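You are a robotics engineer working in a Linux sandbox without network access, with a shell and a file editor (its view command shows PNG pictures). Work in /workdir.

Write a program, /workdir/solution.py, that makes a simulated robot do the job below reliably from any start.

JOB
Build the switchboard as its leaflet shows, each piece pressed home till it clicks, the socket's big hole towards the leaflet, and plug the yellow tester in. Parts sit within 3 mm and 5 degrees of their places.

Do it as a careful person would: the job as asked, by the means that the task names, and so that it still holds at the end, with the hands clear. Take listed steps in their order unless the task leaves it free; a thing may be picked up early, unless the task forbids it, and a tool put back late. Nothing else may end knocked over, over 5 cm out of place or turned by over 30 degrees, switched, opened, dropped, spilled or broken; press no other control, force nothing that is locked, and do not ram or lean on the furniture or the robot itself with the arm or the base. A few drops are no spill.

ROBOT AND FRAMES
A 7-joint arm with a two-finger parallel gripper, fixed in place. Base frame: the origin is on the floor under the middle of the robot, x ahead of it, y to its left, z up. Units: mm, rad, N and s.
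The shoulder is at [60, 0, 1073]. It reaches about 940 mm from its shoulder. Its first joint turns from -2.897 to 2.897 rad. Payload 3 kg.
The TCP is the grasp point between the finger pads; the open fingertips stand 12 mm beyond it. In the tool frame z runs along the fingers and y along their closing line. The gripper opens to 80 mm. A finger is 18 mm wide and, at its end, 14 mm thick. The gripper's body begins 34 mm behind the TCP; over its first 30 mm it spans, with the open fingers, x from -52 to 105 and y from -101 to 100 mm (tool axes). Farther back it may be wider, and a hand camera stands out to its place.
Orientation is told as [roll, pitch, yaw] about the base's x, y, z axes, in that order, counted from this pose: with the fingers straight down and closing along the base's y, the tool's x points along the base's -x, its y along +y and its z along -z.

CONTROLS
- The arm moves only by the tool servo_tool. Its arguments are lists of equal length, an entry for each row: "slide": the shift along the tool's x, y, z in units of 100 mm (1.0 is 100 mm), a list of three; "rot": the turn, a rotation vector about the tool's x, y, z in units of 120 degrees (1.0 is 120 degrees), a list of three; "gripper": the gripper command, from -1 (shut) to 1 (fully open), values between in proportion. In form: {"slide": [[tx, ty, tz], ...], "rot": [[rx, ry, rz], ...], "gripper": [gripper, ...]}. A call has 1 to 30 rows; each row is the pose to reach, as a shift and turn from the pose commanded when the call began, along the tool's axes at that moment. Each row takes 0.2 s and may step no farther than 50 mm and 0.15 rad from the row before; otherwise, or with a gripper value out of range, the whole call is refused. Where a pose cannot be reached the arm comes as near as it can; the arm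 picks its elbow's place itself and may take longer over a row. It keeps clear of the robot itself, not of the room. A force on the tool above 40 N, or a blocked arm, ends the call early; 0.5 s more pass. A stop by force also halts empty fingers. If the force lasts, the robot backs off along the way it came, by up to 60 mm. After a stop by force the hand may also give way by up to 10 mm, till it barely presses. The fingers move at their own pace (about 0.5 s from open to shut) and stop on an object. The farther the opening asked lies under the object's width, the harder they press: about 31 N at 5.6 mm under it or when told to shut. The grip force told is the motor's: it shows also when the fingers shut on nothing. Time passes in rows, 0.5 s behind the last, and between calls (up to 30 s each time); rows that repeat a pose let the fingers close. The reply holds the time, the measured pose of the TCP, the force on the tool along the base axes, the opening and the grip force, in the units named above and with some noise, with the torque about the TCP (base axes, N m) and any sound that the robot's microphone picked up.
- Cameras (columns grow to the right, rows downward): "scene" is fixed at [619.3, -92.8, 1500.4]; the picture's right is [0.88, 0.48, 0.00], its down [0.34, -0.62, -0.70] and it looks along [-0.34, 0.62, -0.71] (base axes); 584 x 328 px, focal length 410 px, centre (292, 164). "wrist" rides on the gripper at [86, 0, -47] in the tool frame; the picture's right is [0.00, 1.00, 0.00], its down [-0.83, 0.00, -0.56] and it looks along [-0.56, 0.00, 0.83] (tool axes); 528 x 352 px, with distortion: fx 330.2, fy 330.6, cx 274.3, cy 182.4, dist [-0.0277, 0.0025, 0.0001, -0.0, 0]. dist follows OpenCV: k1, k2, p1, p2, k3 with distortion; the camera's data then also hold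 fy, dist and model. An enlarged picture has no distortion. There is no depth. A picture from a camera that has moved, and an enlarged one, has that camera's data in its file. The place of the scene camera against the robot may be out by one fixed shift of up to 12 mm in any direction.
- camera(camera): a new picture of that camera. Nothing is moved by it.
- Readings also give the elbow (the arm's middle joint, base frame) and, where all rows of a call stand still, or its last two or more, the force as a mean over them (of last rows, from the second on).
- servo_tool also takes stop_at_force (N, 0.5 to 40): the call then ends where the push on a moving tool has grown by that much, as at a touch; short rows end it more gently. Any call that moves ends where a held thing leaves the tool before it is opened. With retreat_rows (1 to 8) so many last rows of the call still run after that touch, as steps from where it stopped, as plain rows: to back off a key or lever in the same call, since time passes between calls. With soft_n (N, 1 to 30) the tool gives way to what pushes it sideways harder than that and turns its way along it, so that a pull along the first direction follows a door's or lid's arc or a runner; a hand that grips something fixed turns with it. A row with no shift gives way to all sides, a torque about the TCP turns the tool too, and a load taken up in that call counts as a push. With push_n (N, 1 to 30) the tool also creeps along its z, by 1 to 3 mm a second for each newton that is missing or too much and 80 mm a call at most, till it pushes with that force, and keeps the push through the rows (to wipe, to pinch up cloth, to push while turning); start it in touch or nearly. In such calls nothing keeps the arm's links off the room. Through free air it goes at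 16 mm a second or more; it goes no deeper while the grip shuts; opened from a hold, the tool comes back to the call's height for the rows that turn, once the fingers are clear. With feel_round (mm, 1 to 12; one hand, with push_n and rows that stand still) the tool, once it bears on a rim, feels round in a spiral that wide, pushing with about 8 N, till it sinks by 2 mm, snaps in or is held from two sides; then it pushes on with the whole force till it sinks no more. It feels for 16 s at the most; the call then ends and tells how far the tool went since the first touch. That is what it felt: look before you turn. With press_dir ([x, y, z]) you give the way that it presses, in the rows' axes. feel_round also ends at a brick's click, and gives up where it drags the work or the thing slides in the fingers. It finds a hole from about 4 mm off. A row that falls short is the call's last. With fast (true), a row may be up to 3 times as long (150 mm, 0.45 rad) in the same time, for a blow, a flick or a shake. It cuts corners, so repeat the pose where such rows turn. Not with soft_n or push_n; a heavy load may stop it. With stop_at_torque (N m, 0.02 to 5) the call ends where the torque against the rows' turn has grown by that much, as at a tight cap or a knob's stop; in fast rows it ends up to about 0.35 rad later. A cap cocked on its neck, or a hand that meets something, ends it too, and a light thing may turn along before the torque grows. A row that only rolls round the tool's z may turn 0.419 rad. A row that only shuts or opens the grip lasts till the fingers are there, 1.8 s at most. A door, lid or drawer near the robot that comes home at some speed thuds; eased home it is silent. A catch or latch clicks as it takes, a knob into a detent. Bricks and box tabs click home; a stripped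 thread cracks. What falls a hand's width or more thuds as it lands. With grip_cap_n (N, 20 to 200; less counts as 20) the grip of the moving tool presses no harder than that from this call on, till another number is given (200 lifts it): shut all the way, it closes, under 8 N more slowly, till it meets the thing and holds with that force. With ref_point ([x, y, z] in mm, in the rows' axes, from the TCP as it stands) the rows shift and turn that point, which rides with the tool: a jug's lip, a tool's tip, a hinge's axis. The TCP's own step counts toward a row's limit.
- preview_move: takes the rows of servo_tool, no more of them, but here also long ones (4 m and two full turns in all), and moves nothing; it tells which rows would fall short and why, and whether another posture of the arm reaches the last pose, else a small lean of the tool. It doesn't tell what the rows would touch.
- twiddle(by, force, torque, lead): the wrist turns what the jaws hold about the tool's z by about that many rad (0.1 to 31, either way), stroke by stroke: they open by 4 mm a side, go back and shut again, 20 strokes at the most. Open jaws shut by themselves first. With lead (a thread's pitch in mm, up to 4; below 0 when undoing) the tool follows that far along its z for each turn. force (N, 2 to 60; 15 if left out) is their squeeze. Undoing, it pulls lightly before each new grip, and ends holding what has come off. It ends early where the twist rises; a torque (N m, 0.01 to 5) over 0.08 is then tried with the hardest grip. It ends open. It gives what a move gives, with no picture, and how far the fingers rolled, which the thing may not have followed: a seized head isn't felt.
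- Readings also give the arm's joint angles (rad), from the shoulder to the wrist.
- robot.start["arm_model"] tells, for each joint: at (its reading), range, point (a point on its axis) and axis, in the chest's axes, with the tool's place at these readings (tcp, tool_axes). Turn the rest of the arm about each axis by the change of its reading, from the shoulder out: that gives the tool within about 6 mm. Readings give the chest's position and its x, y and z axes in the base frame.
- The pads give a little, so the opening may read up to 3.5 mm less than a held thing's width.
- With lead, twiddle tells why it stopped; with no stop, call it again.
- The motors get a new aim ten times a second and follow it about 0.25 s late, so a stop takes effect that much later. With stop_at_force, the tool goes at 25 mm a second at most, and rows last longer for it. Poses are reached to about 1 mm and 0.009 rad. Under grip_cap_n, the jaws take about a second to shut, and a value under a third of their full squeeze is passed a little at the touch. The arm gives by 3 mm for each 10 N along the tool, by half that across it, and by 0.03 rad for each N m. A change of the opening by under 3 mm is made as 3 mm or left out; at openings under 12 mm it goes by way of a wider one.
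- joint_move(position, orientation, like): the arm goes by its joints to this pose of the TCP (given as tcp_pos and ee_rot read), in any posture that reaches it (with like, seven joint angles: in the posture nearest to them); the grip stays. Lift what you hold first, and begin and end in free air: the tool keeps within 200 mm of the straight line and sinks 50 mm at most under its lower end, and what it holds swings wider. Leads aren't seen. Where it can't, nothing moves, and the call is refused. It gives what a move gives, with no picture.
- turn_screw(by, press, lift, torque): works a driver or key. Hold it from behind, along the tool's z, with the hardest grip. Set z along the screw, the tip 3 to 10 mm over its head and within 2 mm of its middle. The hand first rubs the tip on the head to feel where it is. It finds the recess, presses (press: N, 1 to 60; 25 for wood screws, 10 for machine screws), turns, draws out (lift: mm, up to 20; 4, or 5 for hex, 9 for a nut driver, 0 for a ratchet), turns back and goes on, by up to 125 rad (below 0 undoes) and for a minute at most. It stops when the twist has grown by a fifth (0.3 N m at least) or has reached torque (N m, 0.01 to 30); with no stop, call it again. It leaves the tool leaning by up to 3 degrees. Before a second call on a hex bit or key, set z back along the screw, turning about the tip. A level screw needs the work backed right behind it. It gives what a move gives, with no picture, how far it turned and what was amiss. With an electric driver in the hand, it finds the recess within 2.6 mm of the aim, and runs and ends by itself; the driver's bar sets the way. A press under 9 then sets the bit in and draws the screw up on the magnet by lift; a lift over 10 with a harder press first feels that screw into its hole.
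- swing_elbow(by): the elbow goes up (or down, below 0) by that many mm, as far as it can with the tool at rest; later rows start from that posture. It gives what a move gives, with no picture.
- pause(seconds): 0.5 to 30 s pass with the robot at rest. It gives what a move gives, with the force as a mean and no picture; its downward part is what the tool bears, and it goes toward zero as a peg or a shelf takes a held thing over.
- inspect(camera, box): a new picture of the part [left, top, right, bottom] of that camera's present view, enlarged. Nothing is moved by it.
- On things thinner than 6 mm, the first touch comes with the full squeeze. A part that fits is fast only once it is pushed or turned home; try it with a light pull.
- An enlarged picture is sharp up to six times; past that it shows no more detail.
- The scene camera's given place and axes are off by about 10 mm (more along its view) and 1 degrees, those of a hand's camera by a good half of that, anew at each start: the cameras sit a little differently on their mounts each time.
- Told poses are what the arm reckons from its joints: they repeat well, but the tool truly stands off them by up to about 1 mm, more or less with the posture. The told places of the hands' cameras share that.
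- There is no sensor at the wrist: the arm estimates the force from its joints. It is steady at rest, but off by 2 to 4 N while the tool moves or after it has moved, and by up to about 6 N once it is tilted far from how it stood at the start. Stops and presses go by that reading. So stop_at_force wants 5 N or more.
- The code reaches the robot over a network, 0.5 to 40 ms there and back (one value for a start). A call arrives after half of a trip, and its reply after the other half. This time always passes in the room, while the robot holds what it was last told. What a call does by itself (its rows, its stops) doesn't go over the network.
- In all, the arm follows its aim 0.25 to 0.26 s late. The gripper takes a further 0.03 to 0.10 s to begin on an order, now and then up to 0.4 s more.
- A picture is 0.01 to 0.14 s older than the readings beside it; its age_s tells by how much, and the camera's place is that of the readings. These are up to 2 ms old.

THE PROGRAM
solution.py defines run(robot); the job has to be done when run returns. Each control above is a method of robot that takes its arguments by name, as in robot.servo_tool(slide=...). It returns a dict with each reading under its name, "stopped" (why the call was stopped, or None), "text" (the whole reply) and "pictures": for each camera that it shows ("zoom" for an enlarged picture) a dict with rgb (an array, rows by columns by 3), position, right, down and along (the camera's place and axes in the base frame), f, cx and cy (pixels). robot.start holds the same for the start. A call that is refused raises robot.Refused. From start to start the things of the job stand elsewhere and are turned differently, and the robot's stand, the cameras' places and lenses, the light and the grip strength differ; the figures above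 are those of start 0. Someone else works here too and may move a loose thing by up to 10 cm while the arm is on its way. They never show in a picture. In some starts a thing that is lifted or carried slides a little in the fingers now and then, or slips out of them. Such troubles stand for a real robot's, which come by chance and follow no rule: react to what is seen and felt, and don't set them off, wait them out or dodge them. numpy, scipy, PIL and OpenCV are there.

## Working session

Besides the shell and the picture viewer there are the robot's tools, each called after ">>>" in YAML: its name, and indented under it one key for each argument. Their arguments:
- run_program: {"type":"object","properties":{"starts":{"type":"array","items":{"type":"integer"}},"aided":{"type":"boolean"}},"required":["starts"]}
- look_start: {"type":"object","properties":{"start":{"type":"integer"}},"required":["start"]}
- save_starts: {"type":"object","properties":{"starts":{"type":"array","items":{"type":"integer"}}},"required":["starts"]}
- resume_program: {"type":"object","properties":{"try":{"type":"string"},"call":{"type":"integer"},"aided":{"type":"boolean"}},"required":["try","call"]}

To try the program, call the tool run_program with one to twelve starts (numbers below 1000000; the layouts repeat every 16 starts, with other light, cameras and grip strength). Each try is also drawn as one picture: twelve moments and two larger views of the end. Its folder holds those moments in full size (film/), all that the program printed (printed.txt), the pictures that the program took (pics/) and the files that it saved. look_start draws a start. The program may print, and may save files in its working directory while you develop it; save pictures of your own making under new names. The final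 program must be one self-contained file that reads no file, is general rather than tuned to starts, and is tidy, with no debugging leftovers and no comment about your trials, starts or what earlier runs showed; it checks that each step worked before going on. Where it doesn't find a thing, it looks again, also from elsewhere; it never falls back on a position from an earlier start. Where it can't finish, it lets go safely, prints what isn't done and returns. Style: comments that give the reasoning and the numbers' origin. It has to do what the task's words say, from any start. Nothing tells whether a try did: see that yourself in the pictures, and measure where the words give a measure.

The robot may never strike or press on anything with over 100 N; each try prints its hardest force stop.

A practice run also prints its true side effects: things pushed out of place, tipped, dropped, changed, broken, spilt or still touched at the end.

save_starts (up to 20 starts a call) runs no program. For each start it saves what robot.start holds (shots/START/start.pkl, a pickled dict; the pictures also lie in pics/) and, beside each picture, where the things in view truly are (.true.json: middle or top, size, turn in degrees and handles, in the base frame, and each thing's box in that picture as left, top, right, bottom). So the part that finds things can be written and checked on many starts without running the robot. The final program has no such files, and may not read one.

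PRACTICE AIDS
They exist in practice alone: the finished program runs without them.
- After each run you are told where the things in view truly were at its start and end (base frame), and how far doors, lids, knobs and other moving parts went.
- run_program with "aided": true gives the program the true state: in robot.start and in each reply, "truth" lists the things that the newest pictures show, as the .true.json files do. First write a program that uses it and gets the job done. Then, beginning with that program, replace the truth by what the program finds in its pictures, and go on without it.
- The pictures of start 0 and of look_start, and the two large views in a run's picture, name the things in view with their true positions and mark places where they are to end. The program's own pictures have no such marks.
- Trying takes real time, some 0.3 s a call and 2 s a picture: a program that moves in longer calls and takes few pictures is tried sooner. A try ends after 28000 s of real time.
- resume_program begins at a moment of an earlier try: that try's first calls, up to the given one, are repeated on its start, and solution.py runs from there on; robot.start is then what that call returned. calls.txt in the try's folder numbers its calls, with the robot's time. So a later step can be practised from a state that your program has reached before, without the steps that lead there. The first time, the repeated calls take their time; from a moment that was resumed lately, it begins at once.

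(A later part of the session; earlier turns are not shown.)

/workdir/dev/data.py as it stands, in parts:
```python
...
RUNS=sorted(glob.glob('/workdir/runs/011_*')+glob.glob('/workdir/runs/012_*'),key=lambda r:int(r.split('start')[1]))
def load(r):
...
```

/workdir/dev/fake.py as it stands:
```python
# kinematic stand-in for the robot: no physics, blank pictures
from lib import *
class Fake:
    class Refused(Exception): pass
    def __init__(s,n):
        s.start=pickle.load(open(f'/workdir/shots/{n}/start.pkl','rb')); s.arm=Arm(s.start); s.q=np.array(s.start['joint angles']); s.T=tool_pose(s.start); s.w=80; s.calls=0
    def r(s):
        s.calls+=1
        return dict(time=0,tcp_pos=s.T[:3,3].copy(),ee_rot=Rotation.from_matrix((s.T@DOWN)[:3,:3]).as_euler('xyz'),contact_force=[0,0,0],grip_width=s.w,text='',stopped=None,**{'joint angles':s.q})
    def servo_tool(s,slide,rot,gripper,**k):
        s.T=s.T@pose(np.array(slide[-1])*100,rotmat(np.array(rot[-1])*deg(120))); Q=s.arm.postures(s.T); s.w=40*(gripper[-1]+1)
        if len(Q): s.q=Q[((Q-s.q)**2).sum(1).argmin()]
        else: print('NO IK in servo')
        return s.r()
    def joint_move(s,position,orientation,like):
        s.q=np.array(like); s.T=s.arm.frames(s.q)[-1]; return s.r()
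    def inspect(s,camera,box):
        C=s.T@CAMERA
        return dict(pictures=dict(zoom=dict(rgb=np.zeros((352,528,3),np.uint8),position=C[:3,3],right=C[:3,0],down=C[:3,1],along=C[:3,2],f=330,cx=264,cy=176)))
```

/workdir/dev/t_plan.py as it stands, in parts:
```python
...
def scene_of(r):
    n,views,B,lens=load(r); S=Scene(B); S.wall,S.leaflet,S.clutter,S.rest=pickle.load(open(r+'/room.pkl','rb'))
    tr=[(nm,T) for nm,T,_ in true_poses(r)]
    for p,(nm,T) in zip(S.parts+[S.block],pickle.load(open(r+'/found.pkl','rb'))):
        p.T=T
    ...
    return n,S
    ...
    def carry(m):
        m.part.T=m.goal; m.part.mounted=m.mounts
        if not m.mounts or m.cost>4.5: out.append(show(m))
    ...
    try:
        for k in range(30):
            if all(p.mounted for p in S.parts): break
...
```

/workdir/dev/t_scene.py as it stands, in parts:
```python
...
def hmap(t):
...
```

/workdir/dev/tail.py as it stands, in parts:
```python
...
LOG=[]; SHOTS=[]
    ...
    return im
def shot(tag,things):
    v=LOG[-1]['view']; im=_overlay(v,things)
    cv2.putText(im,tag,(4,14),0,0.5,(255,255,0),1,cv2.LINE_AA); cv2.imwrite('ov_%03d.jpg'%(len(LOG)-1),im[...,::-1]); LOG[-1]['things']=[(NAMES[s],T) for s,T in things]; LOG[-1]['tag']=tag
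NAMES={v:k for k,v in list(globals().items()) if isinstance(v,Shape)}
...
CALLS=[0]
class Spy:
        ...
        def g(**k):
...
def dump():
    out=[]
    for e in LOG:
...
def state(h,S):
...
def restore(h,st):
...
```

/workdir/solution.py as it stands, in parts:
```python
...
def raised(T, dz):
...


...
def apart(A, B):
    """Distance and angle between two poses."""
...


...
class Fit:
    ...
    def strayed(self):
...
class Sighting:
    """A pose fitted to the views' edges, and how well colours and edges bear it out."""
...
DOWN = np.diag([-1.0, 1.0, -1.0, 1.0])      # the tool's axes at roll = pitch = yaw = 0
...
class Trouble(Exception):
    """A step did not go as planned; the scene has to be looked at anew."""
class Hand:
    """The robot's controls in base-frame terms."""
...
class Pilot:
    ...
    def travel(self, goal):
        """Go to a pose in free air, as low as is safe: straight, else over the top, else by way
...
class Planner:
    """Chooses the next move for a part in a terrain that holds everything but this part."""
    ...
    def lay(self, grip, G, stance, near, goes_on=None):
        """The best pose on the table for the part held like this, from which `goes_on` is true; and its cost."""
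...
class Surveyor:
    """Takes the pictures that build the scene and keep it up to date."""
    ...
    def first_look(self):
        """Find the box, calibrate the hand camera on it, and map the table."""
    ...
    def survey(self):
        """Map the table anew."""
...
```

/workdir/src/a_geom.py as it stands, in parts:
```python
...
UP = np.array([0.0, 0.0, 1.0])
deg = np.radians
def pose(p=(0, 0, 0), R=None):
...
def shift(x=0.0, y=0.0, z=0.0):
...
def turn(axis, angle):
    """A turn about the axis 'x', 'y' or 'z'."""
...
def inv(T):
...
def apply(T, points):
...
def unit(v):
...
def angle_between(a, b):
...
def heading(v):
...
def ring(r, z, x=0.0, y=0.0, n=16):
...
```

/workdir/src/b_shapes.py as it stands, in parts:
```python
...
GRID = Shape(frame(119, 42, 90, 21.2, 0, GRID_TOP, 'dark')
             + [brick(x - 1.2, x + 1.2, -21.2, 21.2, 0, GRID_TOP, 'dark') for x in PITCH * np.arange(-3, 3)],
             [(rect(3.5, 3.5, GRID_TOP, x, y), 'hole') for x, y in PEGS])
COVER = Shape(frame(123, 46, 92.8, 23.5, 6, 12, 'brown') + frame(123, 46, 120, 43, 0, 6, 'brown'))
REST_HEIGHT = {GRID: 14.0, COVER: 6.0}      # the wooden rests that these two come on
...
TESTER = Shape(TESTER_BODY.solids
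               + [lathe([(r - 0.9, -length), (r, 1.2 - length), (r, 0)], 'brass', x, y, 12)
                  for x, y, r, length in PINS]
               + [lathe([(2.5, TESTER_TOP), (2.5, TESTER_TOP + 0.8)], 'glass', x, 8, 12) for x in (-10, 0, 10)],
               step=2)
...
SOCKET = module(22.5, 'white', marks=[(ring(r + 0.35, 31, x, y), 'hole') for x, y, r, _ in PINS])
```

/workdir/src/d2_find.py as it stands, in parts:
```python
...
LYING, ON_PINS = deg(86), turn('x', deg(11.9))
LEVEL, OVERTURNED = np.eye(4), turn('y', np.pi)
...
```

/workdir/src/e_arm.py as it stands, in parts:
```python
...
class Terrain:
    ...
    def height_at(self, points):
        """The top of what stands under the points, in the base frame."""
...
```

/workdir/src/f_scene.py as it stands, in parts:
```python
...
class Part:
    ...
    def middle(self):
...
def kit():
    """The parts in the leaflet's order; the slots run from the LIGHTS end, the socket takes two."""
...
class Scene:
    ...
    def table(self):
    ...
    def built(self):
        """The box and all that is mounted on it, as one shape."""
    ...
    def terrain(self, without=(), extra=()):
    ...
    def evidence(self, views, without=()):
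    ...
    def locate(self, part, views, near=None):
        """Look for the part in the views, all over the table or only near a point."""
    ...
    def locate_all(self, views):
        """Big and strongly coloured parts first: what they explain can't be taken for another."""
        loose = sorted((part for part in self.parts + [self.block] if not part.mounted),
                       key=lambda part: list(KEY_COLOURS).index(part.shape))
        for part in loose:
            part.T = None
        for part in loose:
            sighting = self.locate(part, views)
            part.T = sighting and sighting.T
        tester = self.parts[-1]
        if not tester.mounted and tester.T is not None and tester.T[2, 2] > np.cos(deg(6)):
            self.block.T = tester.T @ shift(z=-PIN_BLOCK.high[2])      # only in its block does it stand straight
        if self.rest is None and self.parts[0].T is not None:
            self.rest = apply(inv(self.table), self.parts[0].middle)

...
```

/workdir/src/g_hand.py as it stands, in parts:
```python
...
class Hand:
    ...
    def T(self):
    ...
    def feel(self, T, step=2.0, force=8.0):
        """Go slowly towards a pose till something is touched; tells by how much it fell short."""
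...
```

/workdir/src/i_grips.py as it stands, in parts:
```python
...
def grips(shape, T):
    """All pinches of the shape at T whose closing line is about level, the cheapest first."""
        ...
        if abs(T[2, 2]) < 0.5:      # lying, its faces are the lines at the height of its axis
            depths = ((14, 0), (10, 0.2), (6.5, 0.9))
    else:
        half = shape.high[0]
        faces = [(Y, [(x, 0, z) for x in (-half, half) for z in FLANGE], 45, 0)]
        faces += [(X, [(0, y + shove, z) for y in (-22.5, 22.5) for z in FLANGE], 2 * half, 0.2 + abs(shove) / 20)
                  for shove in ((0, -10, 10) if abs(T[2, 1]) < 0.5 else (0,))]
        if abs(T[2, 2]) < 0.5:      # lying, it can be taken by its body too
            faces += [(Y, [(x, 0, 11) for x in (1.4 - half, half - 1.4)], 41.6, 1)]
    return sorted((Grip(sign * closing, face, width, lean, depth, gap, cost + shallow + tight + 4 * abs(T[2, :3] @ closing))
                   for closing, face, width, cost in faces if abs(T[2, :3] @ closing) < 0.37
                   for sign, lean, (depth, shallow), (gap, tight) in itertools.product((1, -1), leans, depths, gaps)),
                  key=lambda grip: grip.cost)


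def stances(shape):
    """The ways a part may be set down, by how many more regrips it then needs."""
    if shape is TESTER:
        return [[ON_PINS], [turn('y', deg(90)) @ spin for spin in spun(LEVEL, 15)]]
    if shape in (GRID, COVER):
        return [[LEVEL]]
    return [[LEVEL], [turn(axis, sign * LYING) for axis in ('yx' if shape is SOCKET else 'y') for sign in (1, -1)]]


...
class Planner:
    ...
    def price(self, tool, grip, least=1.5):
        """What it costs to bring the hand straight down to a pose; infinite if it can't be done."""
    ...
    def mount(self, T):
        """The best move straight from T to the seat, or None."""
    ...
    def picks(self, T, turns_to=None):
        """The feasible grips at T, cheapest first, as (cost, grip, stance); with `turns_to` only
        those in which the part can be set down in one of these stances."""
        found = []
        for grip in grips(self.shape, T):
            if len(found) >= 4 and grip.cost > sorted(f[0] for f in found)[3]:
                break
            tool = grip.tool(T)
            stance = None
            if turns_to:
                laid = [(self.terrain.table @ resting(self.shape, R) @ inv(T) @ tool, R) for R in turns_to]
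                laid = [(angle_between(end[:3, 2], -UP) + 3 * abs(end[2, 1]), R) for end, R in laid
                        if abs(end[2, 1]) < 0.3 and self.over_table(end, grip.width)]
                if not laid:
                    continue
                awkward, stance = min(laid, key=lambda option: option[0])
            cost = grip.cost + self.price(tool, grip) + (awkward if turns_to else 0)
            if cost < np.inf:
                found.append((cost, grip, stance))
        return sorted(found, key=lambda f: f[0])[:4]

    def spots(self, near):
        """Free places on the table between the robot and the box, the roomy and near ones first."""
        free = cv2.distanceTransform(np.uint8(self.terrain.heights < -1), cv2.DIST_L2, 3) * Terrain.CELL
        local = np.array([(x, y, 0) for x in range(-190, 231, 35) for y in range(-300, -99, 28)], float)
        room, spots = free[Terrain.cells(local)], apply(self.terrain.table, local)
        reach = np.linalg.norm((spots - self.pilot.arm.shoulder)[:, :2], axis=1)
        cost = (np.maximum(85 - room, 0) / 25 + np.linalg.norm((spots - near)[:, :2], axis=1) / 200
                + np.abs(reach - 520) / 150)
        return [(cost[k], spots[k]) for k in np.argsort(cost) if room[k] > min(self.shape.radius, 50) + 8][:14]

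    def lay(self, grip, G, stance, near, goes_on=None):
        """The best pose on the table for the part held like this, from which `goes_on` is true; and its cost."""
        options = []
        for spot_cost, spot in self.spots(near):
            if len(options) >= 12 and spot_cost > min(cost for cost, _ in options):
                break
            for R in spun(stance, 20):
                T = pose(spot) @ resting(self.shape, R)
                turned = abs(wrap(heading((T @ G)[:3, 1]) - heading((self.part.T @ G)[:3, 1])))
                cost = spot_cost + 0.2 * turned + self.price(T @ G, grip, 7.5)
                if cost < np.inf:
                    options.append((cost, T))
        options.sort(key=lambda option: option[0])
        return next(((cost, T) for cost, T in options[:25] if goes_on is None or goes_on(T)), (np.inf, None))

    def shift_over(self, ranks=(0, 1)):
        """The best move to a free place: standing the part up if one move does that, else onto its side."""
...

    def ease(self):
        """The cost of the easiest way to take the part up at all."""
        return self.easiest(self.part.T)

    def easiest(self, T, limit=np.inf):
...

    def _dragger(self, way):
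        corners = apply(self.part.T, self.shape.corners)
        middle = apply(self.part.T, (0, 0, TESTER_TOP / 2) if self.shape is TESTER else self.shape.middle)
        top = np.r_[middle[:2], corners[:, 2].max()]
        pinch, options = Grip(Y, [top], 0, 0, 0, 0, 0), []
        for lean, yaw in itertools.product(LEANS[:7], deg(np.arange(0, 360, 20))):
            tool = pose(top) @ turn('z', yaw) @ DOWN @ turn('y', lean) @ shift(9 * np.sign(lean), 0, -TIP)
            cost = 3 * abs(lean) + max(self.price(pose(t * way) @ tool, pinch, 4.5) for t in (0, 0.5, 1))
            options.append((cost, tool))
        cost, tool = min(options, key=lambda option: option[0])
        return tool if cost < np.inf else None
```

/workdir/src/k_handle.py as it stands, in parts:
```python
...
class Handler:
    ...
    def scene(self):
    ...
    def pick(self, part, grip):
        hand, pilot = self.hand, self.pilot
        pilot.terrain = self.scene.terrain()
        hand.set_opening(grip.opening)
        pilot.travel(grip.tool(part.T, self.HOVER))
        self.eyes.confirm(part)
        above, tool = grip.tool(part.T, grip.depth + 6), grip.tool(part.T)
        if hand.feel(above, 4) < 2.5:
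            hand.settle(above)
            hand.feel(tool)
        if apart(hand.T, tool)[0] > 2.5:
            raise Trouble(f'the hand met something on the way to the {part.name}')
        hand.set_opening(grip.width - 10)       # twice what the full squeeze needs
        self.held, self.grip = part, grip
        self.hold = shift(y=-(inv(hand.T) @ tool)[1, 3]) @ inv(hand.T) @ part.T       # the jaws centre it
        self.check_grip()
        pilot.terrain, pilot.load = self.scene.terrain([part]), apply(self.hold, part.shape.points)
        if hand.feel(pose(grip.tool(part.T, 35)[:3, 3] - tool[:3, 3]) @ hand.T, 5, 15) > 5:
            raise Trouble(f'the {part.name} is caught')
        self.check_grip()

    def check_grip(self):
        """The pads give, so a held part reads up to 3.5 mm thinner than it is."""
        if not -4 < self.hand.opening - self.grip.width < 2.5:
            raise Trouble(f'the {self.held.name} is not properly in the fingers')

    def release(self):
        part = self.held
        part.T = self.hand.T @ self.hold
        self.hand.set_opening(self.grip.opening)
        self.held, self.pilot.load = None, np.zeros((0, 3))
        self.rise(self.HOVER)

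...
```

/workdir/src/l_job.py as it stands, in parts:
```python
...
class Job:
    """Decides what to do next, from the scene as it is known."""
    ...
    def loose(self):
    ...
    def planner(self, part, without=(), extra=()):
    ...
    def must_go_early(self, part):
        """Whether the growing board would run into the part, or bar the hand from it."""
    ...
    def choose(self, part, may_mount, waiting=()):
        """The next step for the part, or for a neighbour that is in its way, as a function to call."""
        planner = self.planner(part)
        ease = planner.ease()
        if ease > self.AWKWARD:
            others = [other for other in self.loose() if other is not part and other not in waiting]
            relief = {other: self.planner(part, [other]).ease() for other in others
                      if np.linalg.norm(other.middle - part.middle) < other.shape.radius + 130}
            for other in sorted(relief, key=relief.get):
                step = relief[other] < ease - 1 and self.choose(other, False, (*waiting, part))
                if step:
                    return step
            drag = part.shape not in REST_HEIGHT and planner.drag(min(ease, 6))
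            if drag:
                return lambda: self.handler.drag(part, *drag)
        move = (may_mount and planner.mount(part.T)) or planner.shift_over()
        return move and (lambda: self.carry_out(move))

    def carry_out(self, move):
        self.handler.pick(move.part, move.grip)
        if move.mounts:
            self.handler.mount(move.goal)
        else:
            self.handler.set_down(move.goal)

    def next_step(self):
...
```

View /tmp/a.png

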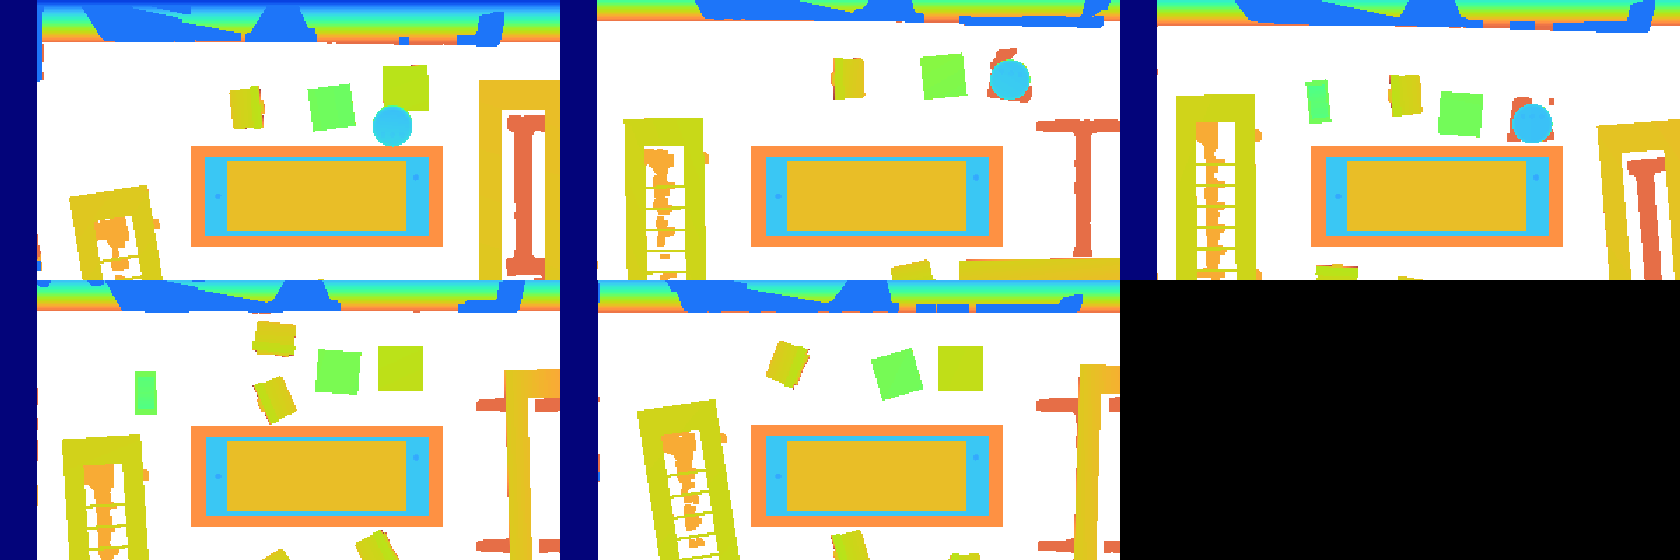

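```bash
cd /workdir; cat > dev/ed.py <<'E'
def sub(p,a,b):
    p='/workdir/'+p; s=open(p).read(); assert s.count(a)==1,(p,a,s.count(a)); open(p,'w').write(s.replace(a,b))
def cut(p,a,b,new):
    p='/workdir/'+p; s=open(p).read(); i=s.index(a); j=s.index(b,i) if b else len(s); open(p,'w').write(s[:i]+new+s[j:])
E
cd dev; python - <<'E'
from ed import *
p='src/i_grips.py'
sub(p,'''            faces += [(Y, [(x, 0, 11) for x in (1.4 - half, half - 1.4)], 41.6, 1)]
''','''            faces += [(Y, [(x, 0, 11) for x in (1.4 - half, half - 1.4)], 41.6, 1)]
        # Across the lane behind the box it may only be had between its foot and its face.
        faces += [(Z, [(x, 0, shape.middle[2]) for x in (1.4 - half, half - 1.4)], min(shape.high[2], 34.2), 2.5)]
''')
sub(p,"range(-190, 231, 35) for y in range(-300, -99, 28)","range(-225, 246, 30) for y in range(-305, -94, 30)")
sub(p,"min(self.shape.radius, 50) + 8][:14]","min(self.shape.radius, 50) + 8]")
sub(p,'''            if len(options) >= 12 and spot_cost > min(cost for cost, _ in options):''','''            if len(options) >= 12 and spot_cost + 1 > min(cost for cost, _ in options):''')
E
export OMP_NUM_THREADS=1 OPENBLAS_NUM_THREADS=1; time (python t_plan.py 0 1 2 3 4 5 6 7 > /tmp/o1 2>&1 & python t_plan.py 24 25 26 27 28 29 30 31 >/tmp/o2 2>&1; wait); cat /tmp/o1 /tmp/o2 | cut -c1-260
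```

```text
0: tes:U0/3 fir:U14/4 sec:L7/2 sec:U-30/3 bel:U14/4 cir:L0/1 cir:U-30/2 pil:U-30/4 pow:U-26/2 soc:U7/4  10
1: tes:DRAG[ -0. -40.] fir:U-26/7 sec:L0/0 sec:U-26/6 bel:L14/5 bel:U-26/3 cir:U-30/5 tes:U-26/5 pil:L7/5 pil:U50/4 pow:U-26/4  10
2: bel:L0/6 fir:L14/3 fir:U-30/5 sec:U-26/6 bel:L0/0 bel:L0/0 bel:L0/0 bel:L0/0 bel:L0/0 bel:L0/0 bel:L0/0 bel:L0/0 bel:L0/0 bel:L0/0 bel:L0/0 bel:L0/0 bel:L0/0 bel:L0/0 bel:L0/0 bel:L0/0 bel:L0/0 bel:L0/0 bel:L0/0 bel:L0/0 bel:L0/0 bel:L0/0 bel:L0/0 **LOOP** 
3: cir:L20/5 fir:L0/3 fir:U-30/4 sec:U-26/3 bel:L0/6 bel:U-26/6 cir:U-30/3 pil:U-26/3 pow:U-26/2 tes:U7/5  11
4: sec:DRAG[ -0. -20.] bel:DRAG[-26. -31.] fir:L-14/3 fir:U50/4 sec:L7/5 sec:U-30/3 bel:L0/3 bel:U-26/6 cir:U-26/3 pil:U-30/3 pow:U-30/3 soc:U0/3  21
5: bel:L-26/10 fir:U-26/5 sec:U-30/4 bel:U-30/2 cir:U-26/4 pil:U-26/3 pow:U-26/2 tes:U-14/3 soc:U14/5  15
6: bel:DRAG[17. 10.] fir:U14/3 sec:U50/5 bel:U14/4 cir:L0/4 cir:U-26/4 pil:U-30/3 pow:U-26/3  12
7: fir:L14/7 soc:DRAG[-17. -10.] fir:U-26/6 sec:L7/4 sec:U50/4 bel:L0/1 bel:U-30/2 cir:L0/4 cir:U-30/3 pil:U-26/9 pow:U-26/2 tes:U-20/5  14
24: bel:U-26/4 pow:DRAG[ 14. -38.] fir:U50/7 sec:U-30/5 cir:L0/3 cir:U-26/8 **there is no way to take the pilot lamp 13
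25: fir:L0/5 fir:U-26/6 bel:L7/5 bel:U-30/3 cir:U-30/5 pil:L0/4 pil:U-30/5 pow:U-26/3 tes:U-14/4  7
26: bel:L30/9 fir:U-26/3 sec:L0/0 sec:U-30/3 bel:U-26/3 cir:U-30/3 pil:U-26/5 pow:L0/0 pow:U-30/2 tes:U20/4 soc:U20/4  19
27: fir:L7/2 fir:U-26/8 sec:L-30/5 sec:U-30/3 bel:U-30/4 cir:U50/5 pil:U-30/4 pow:U-26/3  7
28: pow:DRAG[ 35. -20.] pow:U-26/7 fir:L0/3 fir:U-30/4 sec:U-30/3 bel:L7/3 bel:U-30/5 cir:U-26/4 pil:U-30/3 soc:U0/2  13
29: soc:U0/5 bel:L0/6 fir:U-30/3 sec:U14/4 bel:U-30/3 cir:L0/1 cir:U50/5 pil:L-7/2 pil:U-26/7 pow:U-26/3  8
30: fir:DRAG[-56. -32.] soc:U-7/4 bel:DRAG[17. 10.] fir:L0/4 fir:U-26/6 bel:L7/7 bel:U-26/6 cir:U-30/3 pil:U-30/4 pow:L20/3 pow:U50/8 tes:U-14/2  20
31: pil:DRAG[ 63. -17.] **there is no way to take the first light switch 28
real	2m4.678s
user	3m57.793s
sys	0m0.909s
```

```bash
cd /workdir/dev; python - <<'E'
from ed import *
p='src/i_grips.py'
sub(p,'''    return [[LEVEL], [turn(axis, sign * LYING) for axis in ('yx' if shape is SOCKET else 'y') for sign in (1, -1)]]
''','''    # A module tips over at 24 degrees, so let go at half of that it rocks onto its foot.
    return [[LEVEL, turn('y', deg(12)), turn('y', deg(-12))],
            [turn(axis, sign * LYING) for axis in ('yx' if shape is SOCKET else 'y') for sign in (1, -1)]]


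def landed(shape, T):
    """Where a part comes to rest that is let go in touch with the ground."""
    if shape in (GRID, COVER, TESTER) or T[2, 2] < np.cos(deg(24)):
        return T
    return pose((*T[:2, 3], apply(T, shape.corners)[:, 2].min())) @ turn('z', heading(T[:3, 1]) - np.pi / 2)
''')
sub(p,'''                laid = [(angle_between(end[:3, 2], -UP) + 3 * abs(end[2, 1]), R) for end, R in laid
''','''                laid = [(max(angle_between(end[:3, 2], -UP), 0.7) + 3 * abs(end[2, 1]) + 0.01 * (R is not LEVEL), R)
                        for end, R in laid
''')
sub(p,"goes_on is None or goes_on(T))","goes_on is None or goes_on(landed(self.shape, T)))")
sub('src/k_handle.py',"part.T = self.hand.T @ self.hold\n","part.T = landed(part.shape, self.hand.T @ self.hold)\n")
sub('dev/t_plan.py',"m.part.T=m.goal;","m.part.T=landed(m.part.shape,m.goal);")
sub('dev/t_plan.py',"range(30)","range(26)")
E
export OMP_NUM_THREADS=1 OPENBLAS_NUM_THREADS=1; time (python t_plan.py 0 1 2 3 4 5 6 7 > /tmp/o1 2>&1 & python t_plan.py 24 25 26 27 28 29 30 31 >/tmp/o2 2>&1; wait); cat /tmp/o1 /tmp/o2 | cut -c1-200
```

```text
0: tes:U0/4 fir:U14/5 sec:L7/3 sec:U-14/3 bel:U14/5 cir:U-14/3 pil:U-14/3 pow:U-14/2 soc:U7/4  10
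1: tes:DRAG[ -0. -40.] fir:U-26/5 sec:L0/1 sec:U-14/2 bel:L14/5 bel:U-14/3 cir:U-14/4 tes:U-26/5 pil:U-14/10 pow:U-14/2  10
2: bel:L7/7 fir:L14/3 fir:U-14/4 sec:U-14/4 bel:U-14/5 cir:U-14/3 pil:U-14/2 pow:U-14/3 soc:M7/7 **there is no way to take the tester 17
3: cir:L20/6 fir:U-14/6 sec:U-14/2 bel:L7/6 bel:U46/5 cir:U-14/2 pil:U-14/2 pow:U-14/2 tes:U7/5  9
4: sec:DRAG[ -0. -20.] bel:DRAG[-26. -31.] fir:L20/3 fir:U-14/3 fir:M7/6 sec:L7/6 sec:U-14/2 bel:U-14/7 cir:U-14/2 pil:U-14/2 pow:U-14/3 soc:U0/3  25
5: bel:L-26/10 fir:U-20/3 sec:U-14/3 bel:U-14/2 cir:U-14/2 pil:U-14/2 pow:U-14/2 tes:U-14/4 soc:U14/5  16
6: bel:DRAG[17. 10.] fir:U14/4 sec:U40/4 bel:U14/4 cir:L0/5 cir:U-14/2 pil:U-14/3 pow:U-14/2  11
7: fir:L14/7 soc:DRAG[-17. -10.] fir:U-14/2 sec:L7/4 sec:U-14/2 bel:U-14/5 cir:L0/5 cir:U-14/2 pil:U-14/3 pow:U-14/2 tes:U-20/5  12
24: bel:U-26/5 pow:DRAG[ 14. -38.] fir:U-20/5 sec:U-30/5 cir:U-7/5 **there is no way to take the pilot lamp 12
25: fir:L0/6 fir:U-14/3 bel:L7/6 bel:U-20/2 cir:U-20/3 pil:L0/5 pil:U-14/2 pow:U-14/2 tes:U-14/4  8
26: bel:L30/9 fir:U-26/3 sec:U-14/2 bel:U-14/2 cir:U-20/2 pil:U-20/5 pow:U40/4 tes:U20/4 soc:U20/4  18
27: fir:L7/2 fir:U-14/3 sec:L-30/5 sec:U-14/2 bel:U-14/3 cir:U40/5 pil:U-30/3 pow:U-14/2  7
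28: pow:DRAG[ 35. -20.] pow:U-14/6 fir:U-14/7 sec:U-14/2 bel:L7/4 bel:U-14/2 cir:U-14/2 pil:U-14/3 soc:U7/3  12
29: soc:U0/6 bel:L0/7 fir:U-20/3 sec:U14/4 bel:U-14/3 cir:U-14/3 pil:L-7/2 pil:U40/4 pow:U-14/3  10
30: fir:DRAG[-56. -32.] soc:U-7/5 bel:DRAG[17. 10.] fir:U-14/8 bel:L7/7 bel:U-20/4 cir:U-26/3 pil:U-20/3 pow:U46/10 tes:U-14/2  20
31: pil:DRAG[ 63. -17.] **there is no way to take the first light switch 24
real	1m52.359s
user	3m39.543s
sys	0m0.839s
```

```bash
cd /workdir/dev; export OMP_NUM_THREADS=1 OPENBLAS_NUM_THREADS=1; cat > /tmp/t1.py <<'E'
import sys; sys.path.insert(0,'/workdir/dev')
from t_plan import *
from t_scene import hmap
ims=[]
for n0,k in ((2,9),(24,5),(31,1)):
    r=[r for r in RUNS if r.endswith('start%d'%n0)][0]
    n,S=scene_of(r); J=Job(Fake(n)); J.eyes.scene=S; p=S.parts[k]
    if n!=31:
        for q in S.parts[:k]: q.T=S.board@q.seat; q.mounted=True
    pl=J.planner(p); T=p.T
    outline = apply(T, p.shape.points); ground=S.table[2,3]; line=''
    for distance, angle in itertools.product((20, 40, 65, 95) if n!=24 else (), deg(np.arange(0, 360, 20))):
        way = distance * np.array([np.cos(angle), np.sin(angle), 0])
        swept = np.vstack([outline + t * unit(way) for t in np.arange(5, distance + 6, 5)])
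        if (pl.terrain.height_at(swept) > np.maximum(swept[:, 2], ground + 1)).any(): continue
        e=pl.easiest(pose(way)@T)
        line+=f"{(way@S.board[:3,:3])[:2].round()}:{e:.1f}{'' if e>20 or pl._dragger(way) is not None else 'X'} "
    L=inv(S.table)@p.T
    print(n,apply(L,p.shape.middle).round(),L[:3,1].round(2),S.leaflet,J.must_go_early(p),pl.ease(),line)
    for rank in (0,1): print([(round(c,1),round(np.degrees(g.lean)),g.closing,g.depth) for c,g,s in pl.picks(T,stances(p.shape)[rank])])
    im=hmap(S.terrain()).copy(); ims.append(im[...,::-1])
cv2.imwrite('/tmp/a.png',np.hstack(ims))
E
python /tmp/t1.py
```

```text
2 [59. 79. 21.] [ 0.2  -0.88  0.42] 179.0 True inf [-20.   3.]:inf [-39.   7.]:inf [-64.  11.]:inf [-94.  17.]:inf 
[]
[]
24 [  -6. -205.   11.] [-1.   -0.07  0.  ] 176.0 False 2.870675349141546 
[]
[(np.float64(3.8), 0, array([-0., -0., -1.]), 16), (np.float64(3.9), 0, array([0., 0., 1.]), 16), (np.float64(4.0), 7, array([-0., -0., -1.]), 16), (np.float64(4.0), -7, array([-0., -0., -1.]), 16)]
31 [-95. 120.  10.] [0.36 0.93 0.01] 174.5 True inf [14. 14.]:inf [ 8. 18.]:inf [ 2. 20.]:inf [-5. 19.]:inf [-11.  16.]:inf [-16.  11.]:inf [-19.   5.]:inf [-20.  -2.]:inf [-18.  -8.]:inf [-14. -14.]:inf [ -8. -18.]:6.6 [ -2. -20.]:inf [  5. -19.]:inf [ 11. -16.]:inf [ 16. -11.]:inf [19. -5.]:inf [20.  2.]:inf [18.  8.]:inf [-33.  23.]:inf [-39.  10.]:inf [-40.  -3.]:inf [-36. -17.]:inf [-28. -28.]:inf [ 23. -33.]:5.3 [ 33. -23.]:5.5 [ 39. -10.]:6.0 [40.  3.]:inf [36. 17.]:inf [-63.  17.]:inf [-65.  -6.]:inf [ 63. -17.]:inf [65.  6.]:inf [59. 27.]:inf [-92.  25.]:inf [-95.  -8.]:inf 
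[]
[]
```

View /tmp/a.png

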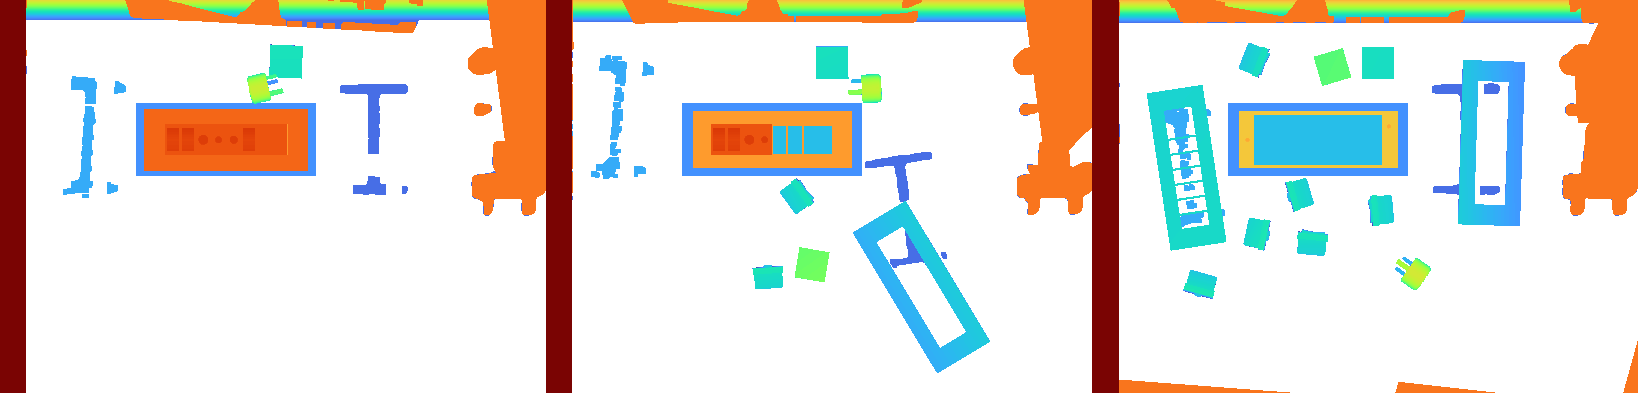

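```bash
cd /workdir/dev; python - <<'E'
from ed import *
p='src/i_grips.py'
cut(p,"    def ease(self):","    def _dragger",'''    def ease(self, T=None, limit=np.inf):
        """The cost of the easiest way to take the part up. Where there is none it is 12 and more,
        by how much of the table within 50 mm is taken: freeing a part may need several steps."""
        T = self.part.T if T is None else T
        around = apply(T, self.shape.middle) + np.vstack([ring(r, 0, n=24) for r in (30, 40, 50)])
        limit = min(limit, 12 + 20 * np.mean(self.terrain.height_at(around) > self.terrain.table[2, 3]))
        for grip in grips(self.shape, T):
            if grip.cost < limit:
                limit = min(limit, grip.cost + self.price(grip.tool(T), grip))
        return limit

    def drag(self, limit):
        """The best way to draw the part to where it is easier to take than `limit`: that cost, the
        tool's pose with the shut fingertips on the part, and the level shift. None if there is none."""
        T, best = self.part.T, None
        outline = apply(T, self.shape.points)
        ground = self.terrain.table[2, 3]
        for distance, angle in itertools.product((20, 40, 65, 95), deg(np.arange(0, 360, 20))):
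            way = distance * np.array([np.cos(angle), np.sin(angle), 0])
            # It may start in touch with something, but has to come clear of it at once.
            swept = np.vstack([outline + t * unit(way) for t in np.arange(5, distance + 6, 5)])
            if (self.terrain.height_at(swept) > np.maximum(swept[:, 2], ground + 1)).any():
                continue
            effort = 1 + distance / 80
            cost = effort + self.ease(pose(way) @ T, limit - effort)
            tool = self._dragger(way) if cost < limit - 0.01 else None
            if tool is not None:
                best, limit = (cost, tool, way), cost
        return best

''')
p='src/l_job.py'
cut(p,"        planner = self.planner(part)\n        ease","    def carry_out",'''        planner = self.planner(part)
        ease = planner.ease()
        move = (may_mount and planner.mount(part.T)) or planner.shift_over()
        if move is None or ease > self.AWKWARD:
            limit = ease if move else np.inf
            drag = None if part.shape in REST_HEIGHT else planner.drag(ease)
            relief = {other: 1.5 + self.planner(part, [other]).ease() for other in self.loose()
                      if other not in (part, *waiting) and other.shape not in REST_HEIGHT
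                      and np.linalg.norm(other.middle - part.middle) < part.shape.radius + 100}
            for other in sorted(relief, key=relief.get):
                step = relief[other] < (drag[0] if drag else limit) and self.choose(other, False, (*waiting, part))
                if step:
                    return step
            if drag:
                return lambda: self.handler.drag(part, *drag[1:])
        return move and (lambda: self.carry_out(move))

''')
E
export OMP_NUM_THREADS=1 OPENBLAS_NUM_THREADS=1; time (python t_plan.py 0 1 2 3 4 5 6 7 > /tmp/o1 2>&1 & python t_plan.py 24 25 26 27 28 29 30 31 >/tmp/o2 2>&1; wait); cat /tmp/o1 /tmp/o2 | cut -c1-230
```

```text
0: tes:U0/4 fir:U14/5 sec:L7/3 sec:U-14/3 bel:U14/5 cir:U-14/3 pil:U-14/3 pow:U-14/2 soc:U7/4  11
1: tes:DRAG[ -0. -40.] fir:U-26/5 sec:L0/1 sec:U-14/2 bel:L14/5 bel:U-14/3 cir:U-14/4 pil:DRAG[ -0. -95.] pil:U-14/4 pow:U-14/3 tes:U-26/5  14
2: bel:L7/7 soc:U-14/6 tes:DRAG[-94.  17.] tes:DRAG[ 0. 20.] fir:L14/4 fir:U-20/4 sec:U-14/4 bel:U-14/5 cir:U-14/3 pil:U-14/2 pow:U-20/3 **there is no way to take the tester 40
3: cir:L20/6 fir:U-14/6 sec:U-14/2 bel:L7/6 bel:U46/5 cir:U-14/2 pil:U-14/2 pow:U-14/2 tes:U7/5  11
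4: sec:DRAG[ -0. -20.] bel:DRAG[ 61. -73.] fir:L20/3 fir:U-14/3 fir:M7/6 sec:L7/6 sec:U-14/2 bel:U-14/3 cir:U-14/2 pil:U-14/2 pow:U-14/3 soc:U0/3  29
5: bel:L-26/10 fir:U-20/3 sec:U-14/3 bel:U-14/2 cir:U-14/2 pil:U-14/2 pow:U-14/2 soc:DRAG[-16.  11.] soc:U20/5  20
6: fir:DRAG[-20.  -3.] fir:U14/4 sec:U40/4 bel:U7/4 cir:L0/5 cir:U-14/2 pil:U-14/3 pow:U-14/2  13
7: fir:L14/7 soc:DRAG[-17. -10.] fir:U-14/2 sec:L7/4 sec:U-14/2 bel:U-14/5 cir:L0/5 cir:U-14/2 pil:U-14/3 pow:U-14/2 tes:U-20/5  14
24: bel:U-26/5 pow:DRAG[ 42. -50.] fir:U-20/5 sec:U-30/5 cir:U-7/5 soc:U0/3 pil:U-14/2 pow:U-14/8 tes:U-20/5  21
25: fir:L0/6 fir:U-14/3 bel:L7/6 bel:U-20/2 cir:U-20/3 pil:L0/5 pil:U-14/2 pow:U-14/2 tes:U-14/4  9
26: bel:L30/9 fir:U-26/3 sec:U-14/2 bel:U-14/2 cir:U-20/2 pil:U-20/5 pow:U40/4 soc:DRAG[-17. -10.] soc:U14/4  21
27: fir:L7/2 fir:U-14/3 sec:L-30/5 sec:U-14/2 bel:U-14/3 cir:U40/5 pil:U-30/3 pow:U-14/2  8
28: pow:DRAG[ 35. -20.] pow:U-14/6 fir:U-14/7 sec:U-14/2 bel:L7/4 bel:U-14/2 cir:U-14/2 pil:U-14/3 soc:U7/3  14
29: soc:U0/6 bel:L0/7 fir:U-20/3 sec:U14/4 bel:U-14/3 cir:U-14/3 pil:L-7/2 pil:U40/4 pow:U-14/3  17
30: fir:DRAG[-61. -73.] bel:DRAG[-17.  10.] fir:U-14/3 bel:L7/6 bel:U-14/2 cir:U-14/2 pil:U-20/2 pow:DRAG[-20.  -3.] pow:L14/3 pow:U-14/2 soc:M7/5 tes:U-14/2  19
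31: fir:DRAG[ 23. -33.] fir:L14/8 pil:DRAG[ 63. -17.] fir:U-14/2 sec:U40/4 bel:U-30/3 cir:U-7/4 pil:DRAG[ -6. -65.] pil:U-14/2 pow:U-14/6 soc:U14/5 tes:U-20/2  33
real	2m33.214s
user	4m51.807s
sys	0m0.763s
```

```bash
cd /workdir/dev; python - <<'E'
from ed import *
p='src/k_handle.py'
sub(p,'''        self.hold = shift(y=-(inv(hand.T) @ tool)[1, 3]) @ inv(hand.T) @ part.T       # the jaws centre it
        self.check_grip()
''','''        self.hold = shift(y=-(inv(hand.T) @ tool)[1, 3]) @ inv(hand.T) @ part.T       # the jaws centre it
        if not self.grips_well():
            self.release()
            raise Trouble(f'the fingers missed the {part.name}')
''')
sub(p,'''    def check_grip(self):
        """The pads give, so a held part reads up to 3.5 mm thinner than it is."""
        if not -4 < self.hand.opening - self.grip.width < 2.5:
''','''    def grips_well(self):
        """The pads give, so a held part reads up to 3.5 mm thinner than it is."""
        return -4 < self.hand.opening - self.grip.width < 2.5

    def check_grip(self):
        if not self.grips_well():
''')
open('/workdir/'+p,'a').write('''
    def back_out(self):
        """After trouble: get clear, and lay what is still in the fingers on a free part of the table."""
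        hand, pilot, part = self.hand, self.pilot, self.held
        hand.feel(raised(hand.T, self.HOVER), 5, 20)
        if part is not None and hand.opening > hand.asked + 1.5:
            planner = Planner(pilot, self.scene, part, pilot.terrain)
            G = inv(self.hold)
            for stance in (pose(R=(hand.T @ self.hold)[:3, :3]), pose(R=(DOWN @ self.hold)[:3, :3])):
                goal = planner.lay(self.grip, G, stance, hand.T[:3, 3])[1]
                if goal is not None:
                    pilot.travel(raised(goal, 30) @ G)
                    hand.feel(raised(goal, -2) @ G, 1.5, 5)
                    self.release()
                    return
            raise Trouble(f'there is no room to put the {part.name} down')
        self.held, pilot.load = None, np.zeros((0, 3))
''')
open('/workdir/src/l_job.py','a').write('''
    def undone(self):
        return [part for part in (self.scene.parts if self.scene else kit()) if not part.mounted]

    def work(self):
        self.eyes.first_look()
        troubles, steps, sure = 0, 0, True
        while self.undone() and troubles < 12 and steps < 70:
            steps += 1
            try:
                if not sure:
                    self.handler.back_out()
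                    self.eyes.survey()
                    sure = True
                self.next_step()()
            except (Trouble, self.hand.robot.Refused) as trouble:
                print('Looking again:', trouble)
                troubles, sure = troubles + 1, False


def run(robot):
    job = Job(robot)
    job.work()
    print('Not done: ' + ', '.join(part.name for part in job.undone()) if job.undone() else 'The switchboard is built.')
''')
sub('src/f_scene.py','''        for part in loose:
            part.T = None
        for part in loose:
            sighting = self.locate(part, views)
            part.T = sighting and sighting.T
''','''        for part in loose:      # most are where they were last seen
            sighting = part.T is not None and Sighting(part.shape, part.T, self.evidence(views, [part]))
            part.T = sighting.T if sighting and sighting.sound and sighting.share > 0.5 else None
        for part in loose:
            if part.T is None:
                sighting = self.locate(part, views)
                part.T = sighting and sighting.T
''')
open('/workdir/dev/tail.py','a').write('''
def _wrap(cls,name,before=None,after=None):
    f=getattr(cls,name)
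    def g(self,*a,**k):
        c=before(self,*a,**k) if before else None
        try: return f(self,*a,**k)
        finally:
            if after: after(self,c,*a,**k)
    setattr(cls,name,g)
JOB=[None]; STATES={}; VERBOSE=[]
def say(*a): VERBOSE.append(' '.join(str(x) for x in (CALLS[0],f'p{len(LOG)-1}')+a))
def loc(p): L=inv(JOB[0].scene.table)@p.T; return f'{apply(L,p.shape.middle).round()} tilt {np.degrees(np.arccos(L[2,2].clip(-1,1))):.0f}'
def _conf(s,c,p): shot('confirm',[(p.shape,p.T)]); say(' confirm %.1fmm %.1fd'%(apart(c,p.T)[0],np.degrees(apart(c,p.T)[1])))
_wrap(Surveyor,'confirm',lambda s,p:p.T,_conf)
_wrap(Surveyor,'examine',lambda s,p:p.T,lambda s,c,p:(shot('examine',[(p.shape,p.T)]),say(' examine',loc(p))))
def _lih(s,c,*a):
    if not hasattr(s,'fits'): return
    f,b=s.fits; shot('hand',[(x.shape,x.T) for x in s.fits if x and NAMES.setdefault(x.shape,'built')]); R=s.hand.T[:3,:3]; d=f.strayed()
    say(' inhand',(d[:3]@R).round(1),np.degrees(d[3:]@R).round(1),'sup %.2f'%f.support,*((b.strayed()[:3].round(1),'%.2f'%b.support) if b else ()))
_wrap(Handler,'look_in_hand',None,_lih)
_wrap(Handler,'pick',lambda s,p,g:say('PICK',p.name,loc(p),'xyz'[np.abs(g.closing).argmax()],f'w{g.width:.0f} l{np.degrees(g.lean):.0f} d{g.depth} o{g.opening:.0f}'),lambda s,c,p,g:say(' w',s.hand.opening))
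_wrap(Handler,'drag',lambda s,p,t,w:say('DRAG',p.name,loc(p),(w@s.scene.board[:3,:3]).round()))
_wrap(Handler,'set_down',lambda s,g:say('LAY',(inv(s.scene.table)@g)[:3,3].round()))
_wrap(Handler,'mount',lambda s,g:say('MOUNT'))
_wrap(Handler,'press',lambda s,p,g:say('PRESS'))
_wrap(Handler,'back_out',lambda s:say('BACKOUT'))
_wrap(Surveyor,'_map',None,lambda s,c,v:say('MAP missing',[p.name for p in s.scene.parts+[s.scene.block] if p.T is None]))
_wrap(Hand,'feel',None,lambda s,c,T,*a:say(' feel short',(s.T-T)[:3,3].round(1),'STOP') if s.reading['stopped'] else None)
_wrap(Hand,'press',lambda s,*a,**k:s.T,lambda s,c,*a,**k:say(' press',k,(s.T-c)[:3,3].round(1),'clicks',s.clicks))
_note0=Hand._note
def _note1(s,r):
    if 'heard' in r['text']: say(' HEARD',r['text'].partition('heard:')[2].split('\\n')[0])
    if r['stopped'] and 'as was asked' not in r['stopped']: say(' STOPPED',r['stopped'][:150])
    return _note0(s,r)
Hand._note=_note1
def _ns(s): STATES[CALLS[0]]=state(s.hand,s.scene); say('--- state')
_wrap(Job,'next_step',_ns)
_print=print
def print(*a,**k): say('PRINT',*a); _print(*a,**k)
_run=run
RESUME=None
def run(robot):
    robot=Spy(robot); init=Job.__init__
    def init2(s,r): init(s,r); JOB[0]=s
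    Job.__init__=init2
    if RESUME:
        st=pickle.loads(RESUME); CALLS[0]=st['call']
        def fl(s): s.scene=restore(s.hand,st); s.pilot.terrain=s.scene.terrain()
        Surveyor.first_look=fl
    try: _run(robot)
    except Exception: traceback.print_exc(file=__import__('sys').stdout); say(traceback.format_exc())
    finally:
        dump(); pickle.dump(STATES,open('states.pkl','wb')); open('verbose.txt','w').write('\\n'.join(VERBOSE)+'\\n')
''')
sub('dev/tail.py',"def shot(tag,things):\n","def shot(tag,things):\n    if not LOG: return\n")
E
cat > /workdir/dev/build.sh <<'E'
#!/bin/bash
# build.sh [run call] : dev build, optionally resuming from a saved state
cd /workdir; cat src/*.py dev/tail.py > solution.py
if [ -n "$1" ]; then python - <<P
import pickle
st=pickle.load(open('/workdir/runs/$1/states.pkl','rb'))[$2]
open('/workdir/solution.py','a').write('\nimport zlib\nRESUME=zlib.decompress(%r)\n'%__import__('zlib').compress(pickle.dumps(st)))
P
fi
python -c "compile(open('/workdir/solution.py').read(),'s','exec')"
E
chmod +x build.sh; ./build.sh
```

```text
(no output)
```

>>> run_program:
  starts: [3]
  aided: true

```text
start 3: the program ran to its end; ended at 1042 s after 756 calls; force stops 0; side effects: none; picture: runs/014_start3/film.png
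truly, at the start (base frame, mm): module grid middle [778.0, -203.0, 737.0], turned -46.0 degrees; light switch middle [423.0, -331.0, 731.0], turned 57.0 degrees; light switch middle [576.0, -276.0, 731.0], turned -146.0 degrees; bell button middle [736.0, -383.0, 731.0], turned 134.0 degrees; circuit breaker middle [793.0, -408.0, 731.0], turned -63.0 degrees; pilot lamp module middle [487.0, -385.0, 731.0], turned -38.0 degrees; power switch middle [508.0, -194.0, 731.0], turned 67.0 degrees; three-pin module middle [715.0, -458.0, 735.0], turned -155.0 degrees; cover plate middle [402.0, -490.0, 729.0], turned -48.0 degrees; socket tester middle [641.0, -559.0, 742.0], turned 143.0 degrees; plunger middle [187.0, -668.0, 739.0], turned -135.0 degrees; plunger middle [159.0, -697.0, 739.0], turned -135.0 degrees; valve body middle [312.0, -623.0, 740.0], turned -135.0 degrees; red terminal cap middle [127.0, -728.0, 738.0], turned -135.0 degrees; small parts board middle [127.0, -728.0, 727.0], turned -135.0 degrees
truly, at the end (base frame, mm): module grid middle [647.0, -371.0, 773.0], turned -135.0 degrees; light switch middle [687.0, -331.0, 772.0], turned 45.0 degrees; light switch middle [703.0, -315.0, 772.0], turned -135.0 degrees; bell button middle [671.0, -347.0, 771.0], turned -135.0 degrees; circuit breaker middle [655.0, -363.0, 771.0], turned 44.0 degrees; pilot lamp module middle [639.0, -380.0, 771.0], turned -135.0 degrees; power switch middle [623.0, -395.0, 772.0], turned 45.0 degrees; three-pin module middle [599.0, -420.0, 770.0], turned -135.0 degrees; cover plate middle [647.0, -371.0, 777.0], turned 45.0 degrees; socket tester middle [572.0, -521.0, 749.0], turned -65.0 degrees; pin block middle [666.0, -514.0, 731.0], turned -133.0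 degrees; switchboard leaflet middle [842.0, -571.0, 853.0], turned -136.0 degrees; plate rest middle [491.0, -527.0, 723.0], turned -135.0 degrees; plate rest middle [778.0, -203.0, 727.0], turned -136.0 degrees; plunger guide middle [460.0, -721.0, 746.0], turned -135.0 degrees; diaphragm middle [410.0, -672.0, 728.0], turned -135.0 degrees
Looking again: the first light switch is not where it was
Looking again: the first light switch met something on its way to the table
Looking again: a move was stopped: stopped in row 3: the held thing left the tool; the commanded pose is now the measured one
Looking again: there is no way to take the tester
Looking again: there is no way to take the tester
Looking again: the tester is not where it was
Looking again: there is no way to take the tester
Looking again: there is no way to take the tester
Looking again: there is no way to take the tester
Looking again: there is no way to take the tester
Looking again: there is no way to take the tester
Looking again: there is no way to take the tester
Not done: tester
```

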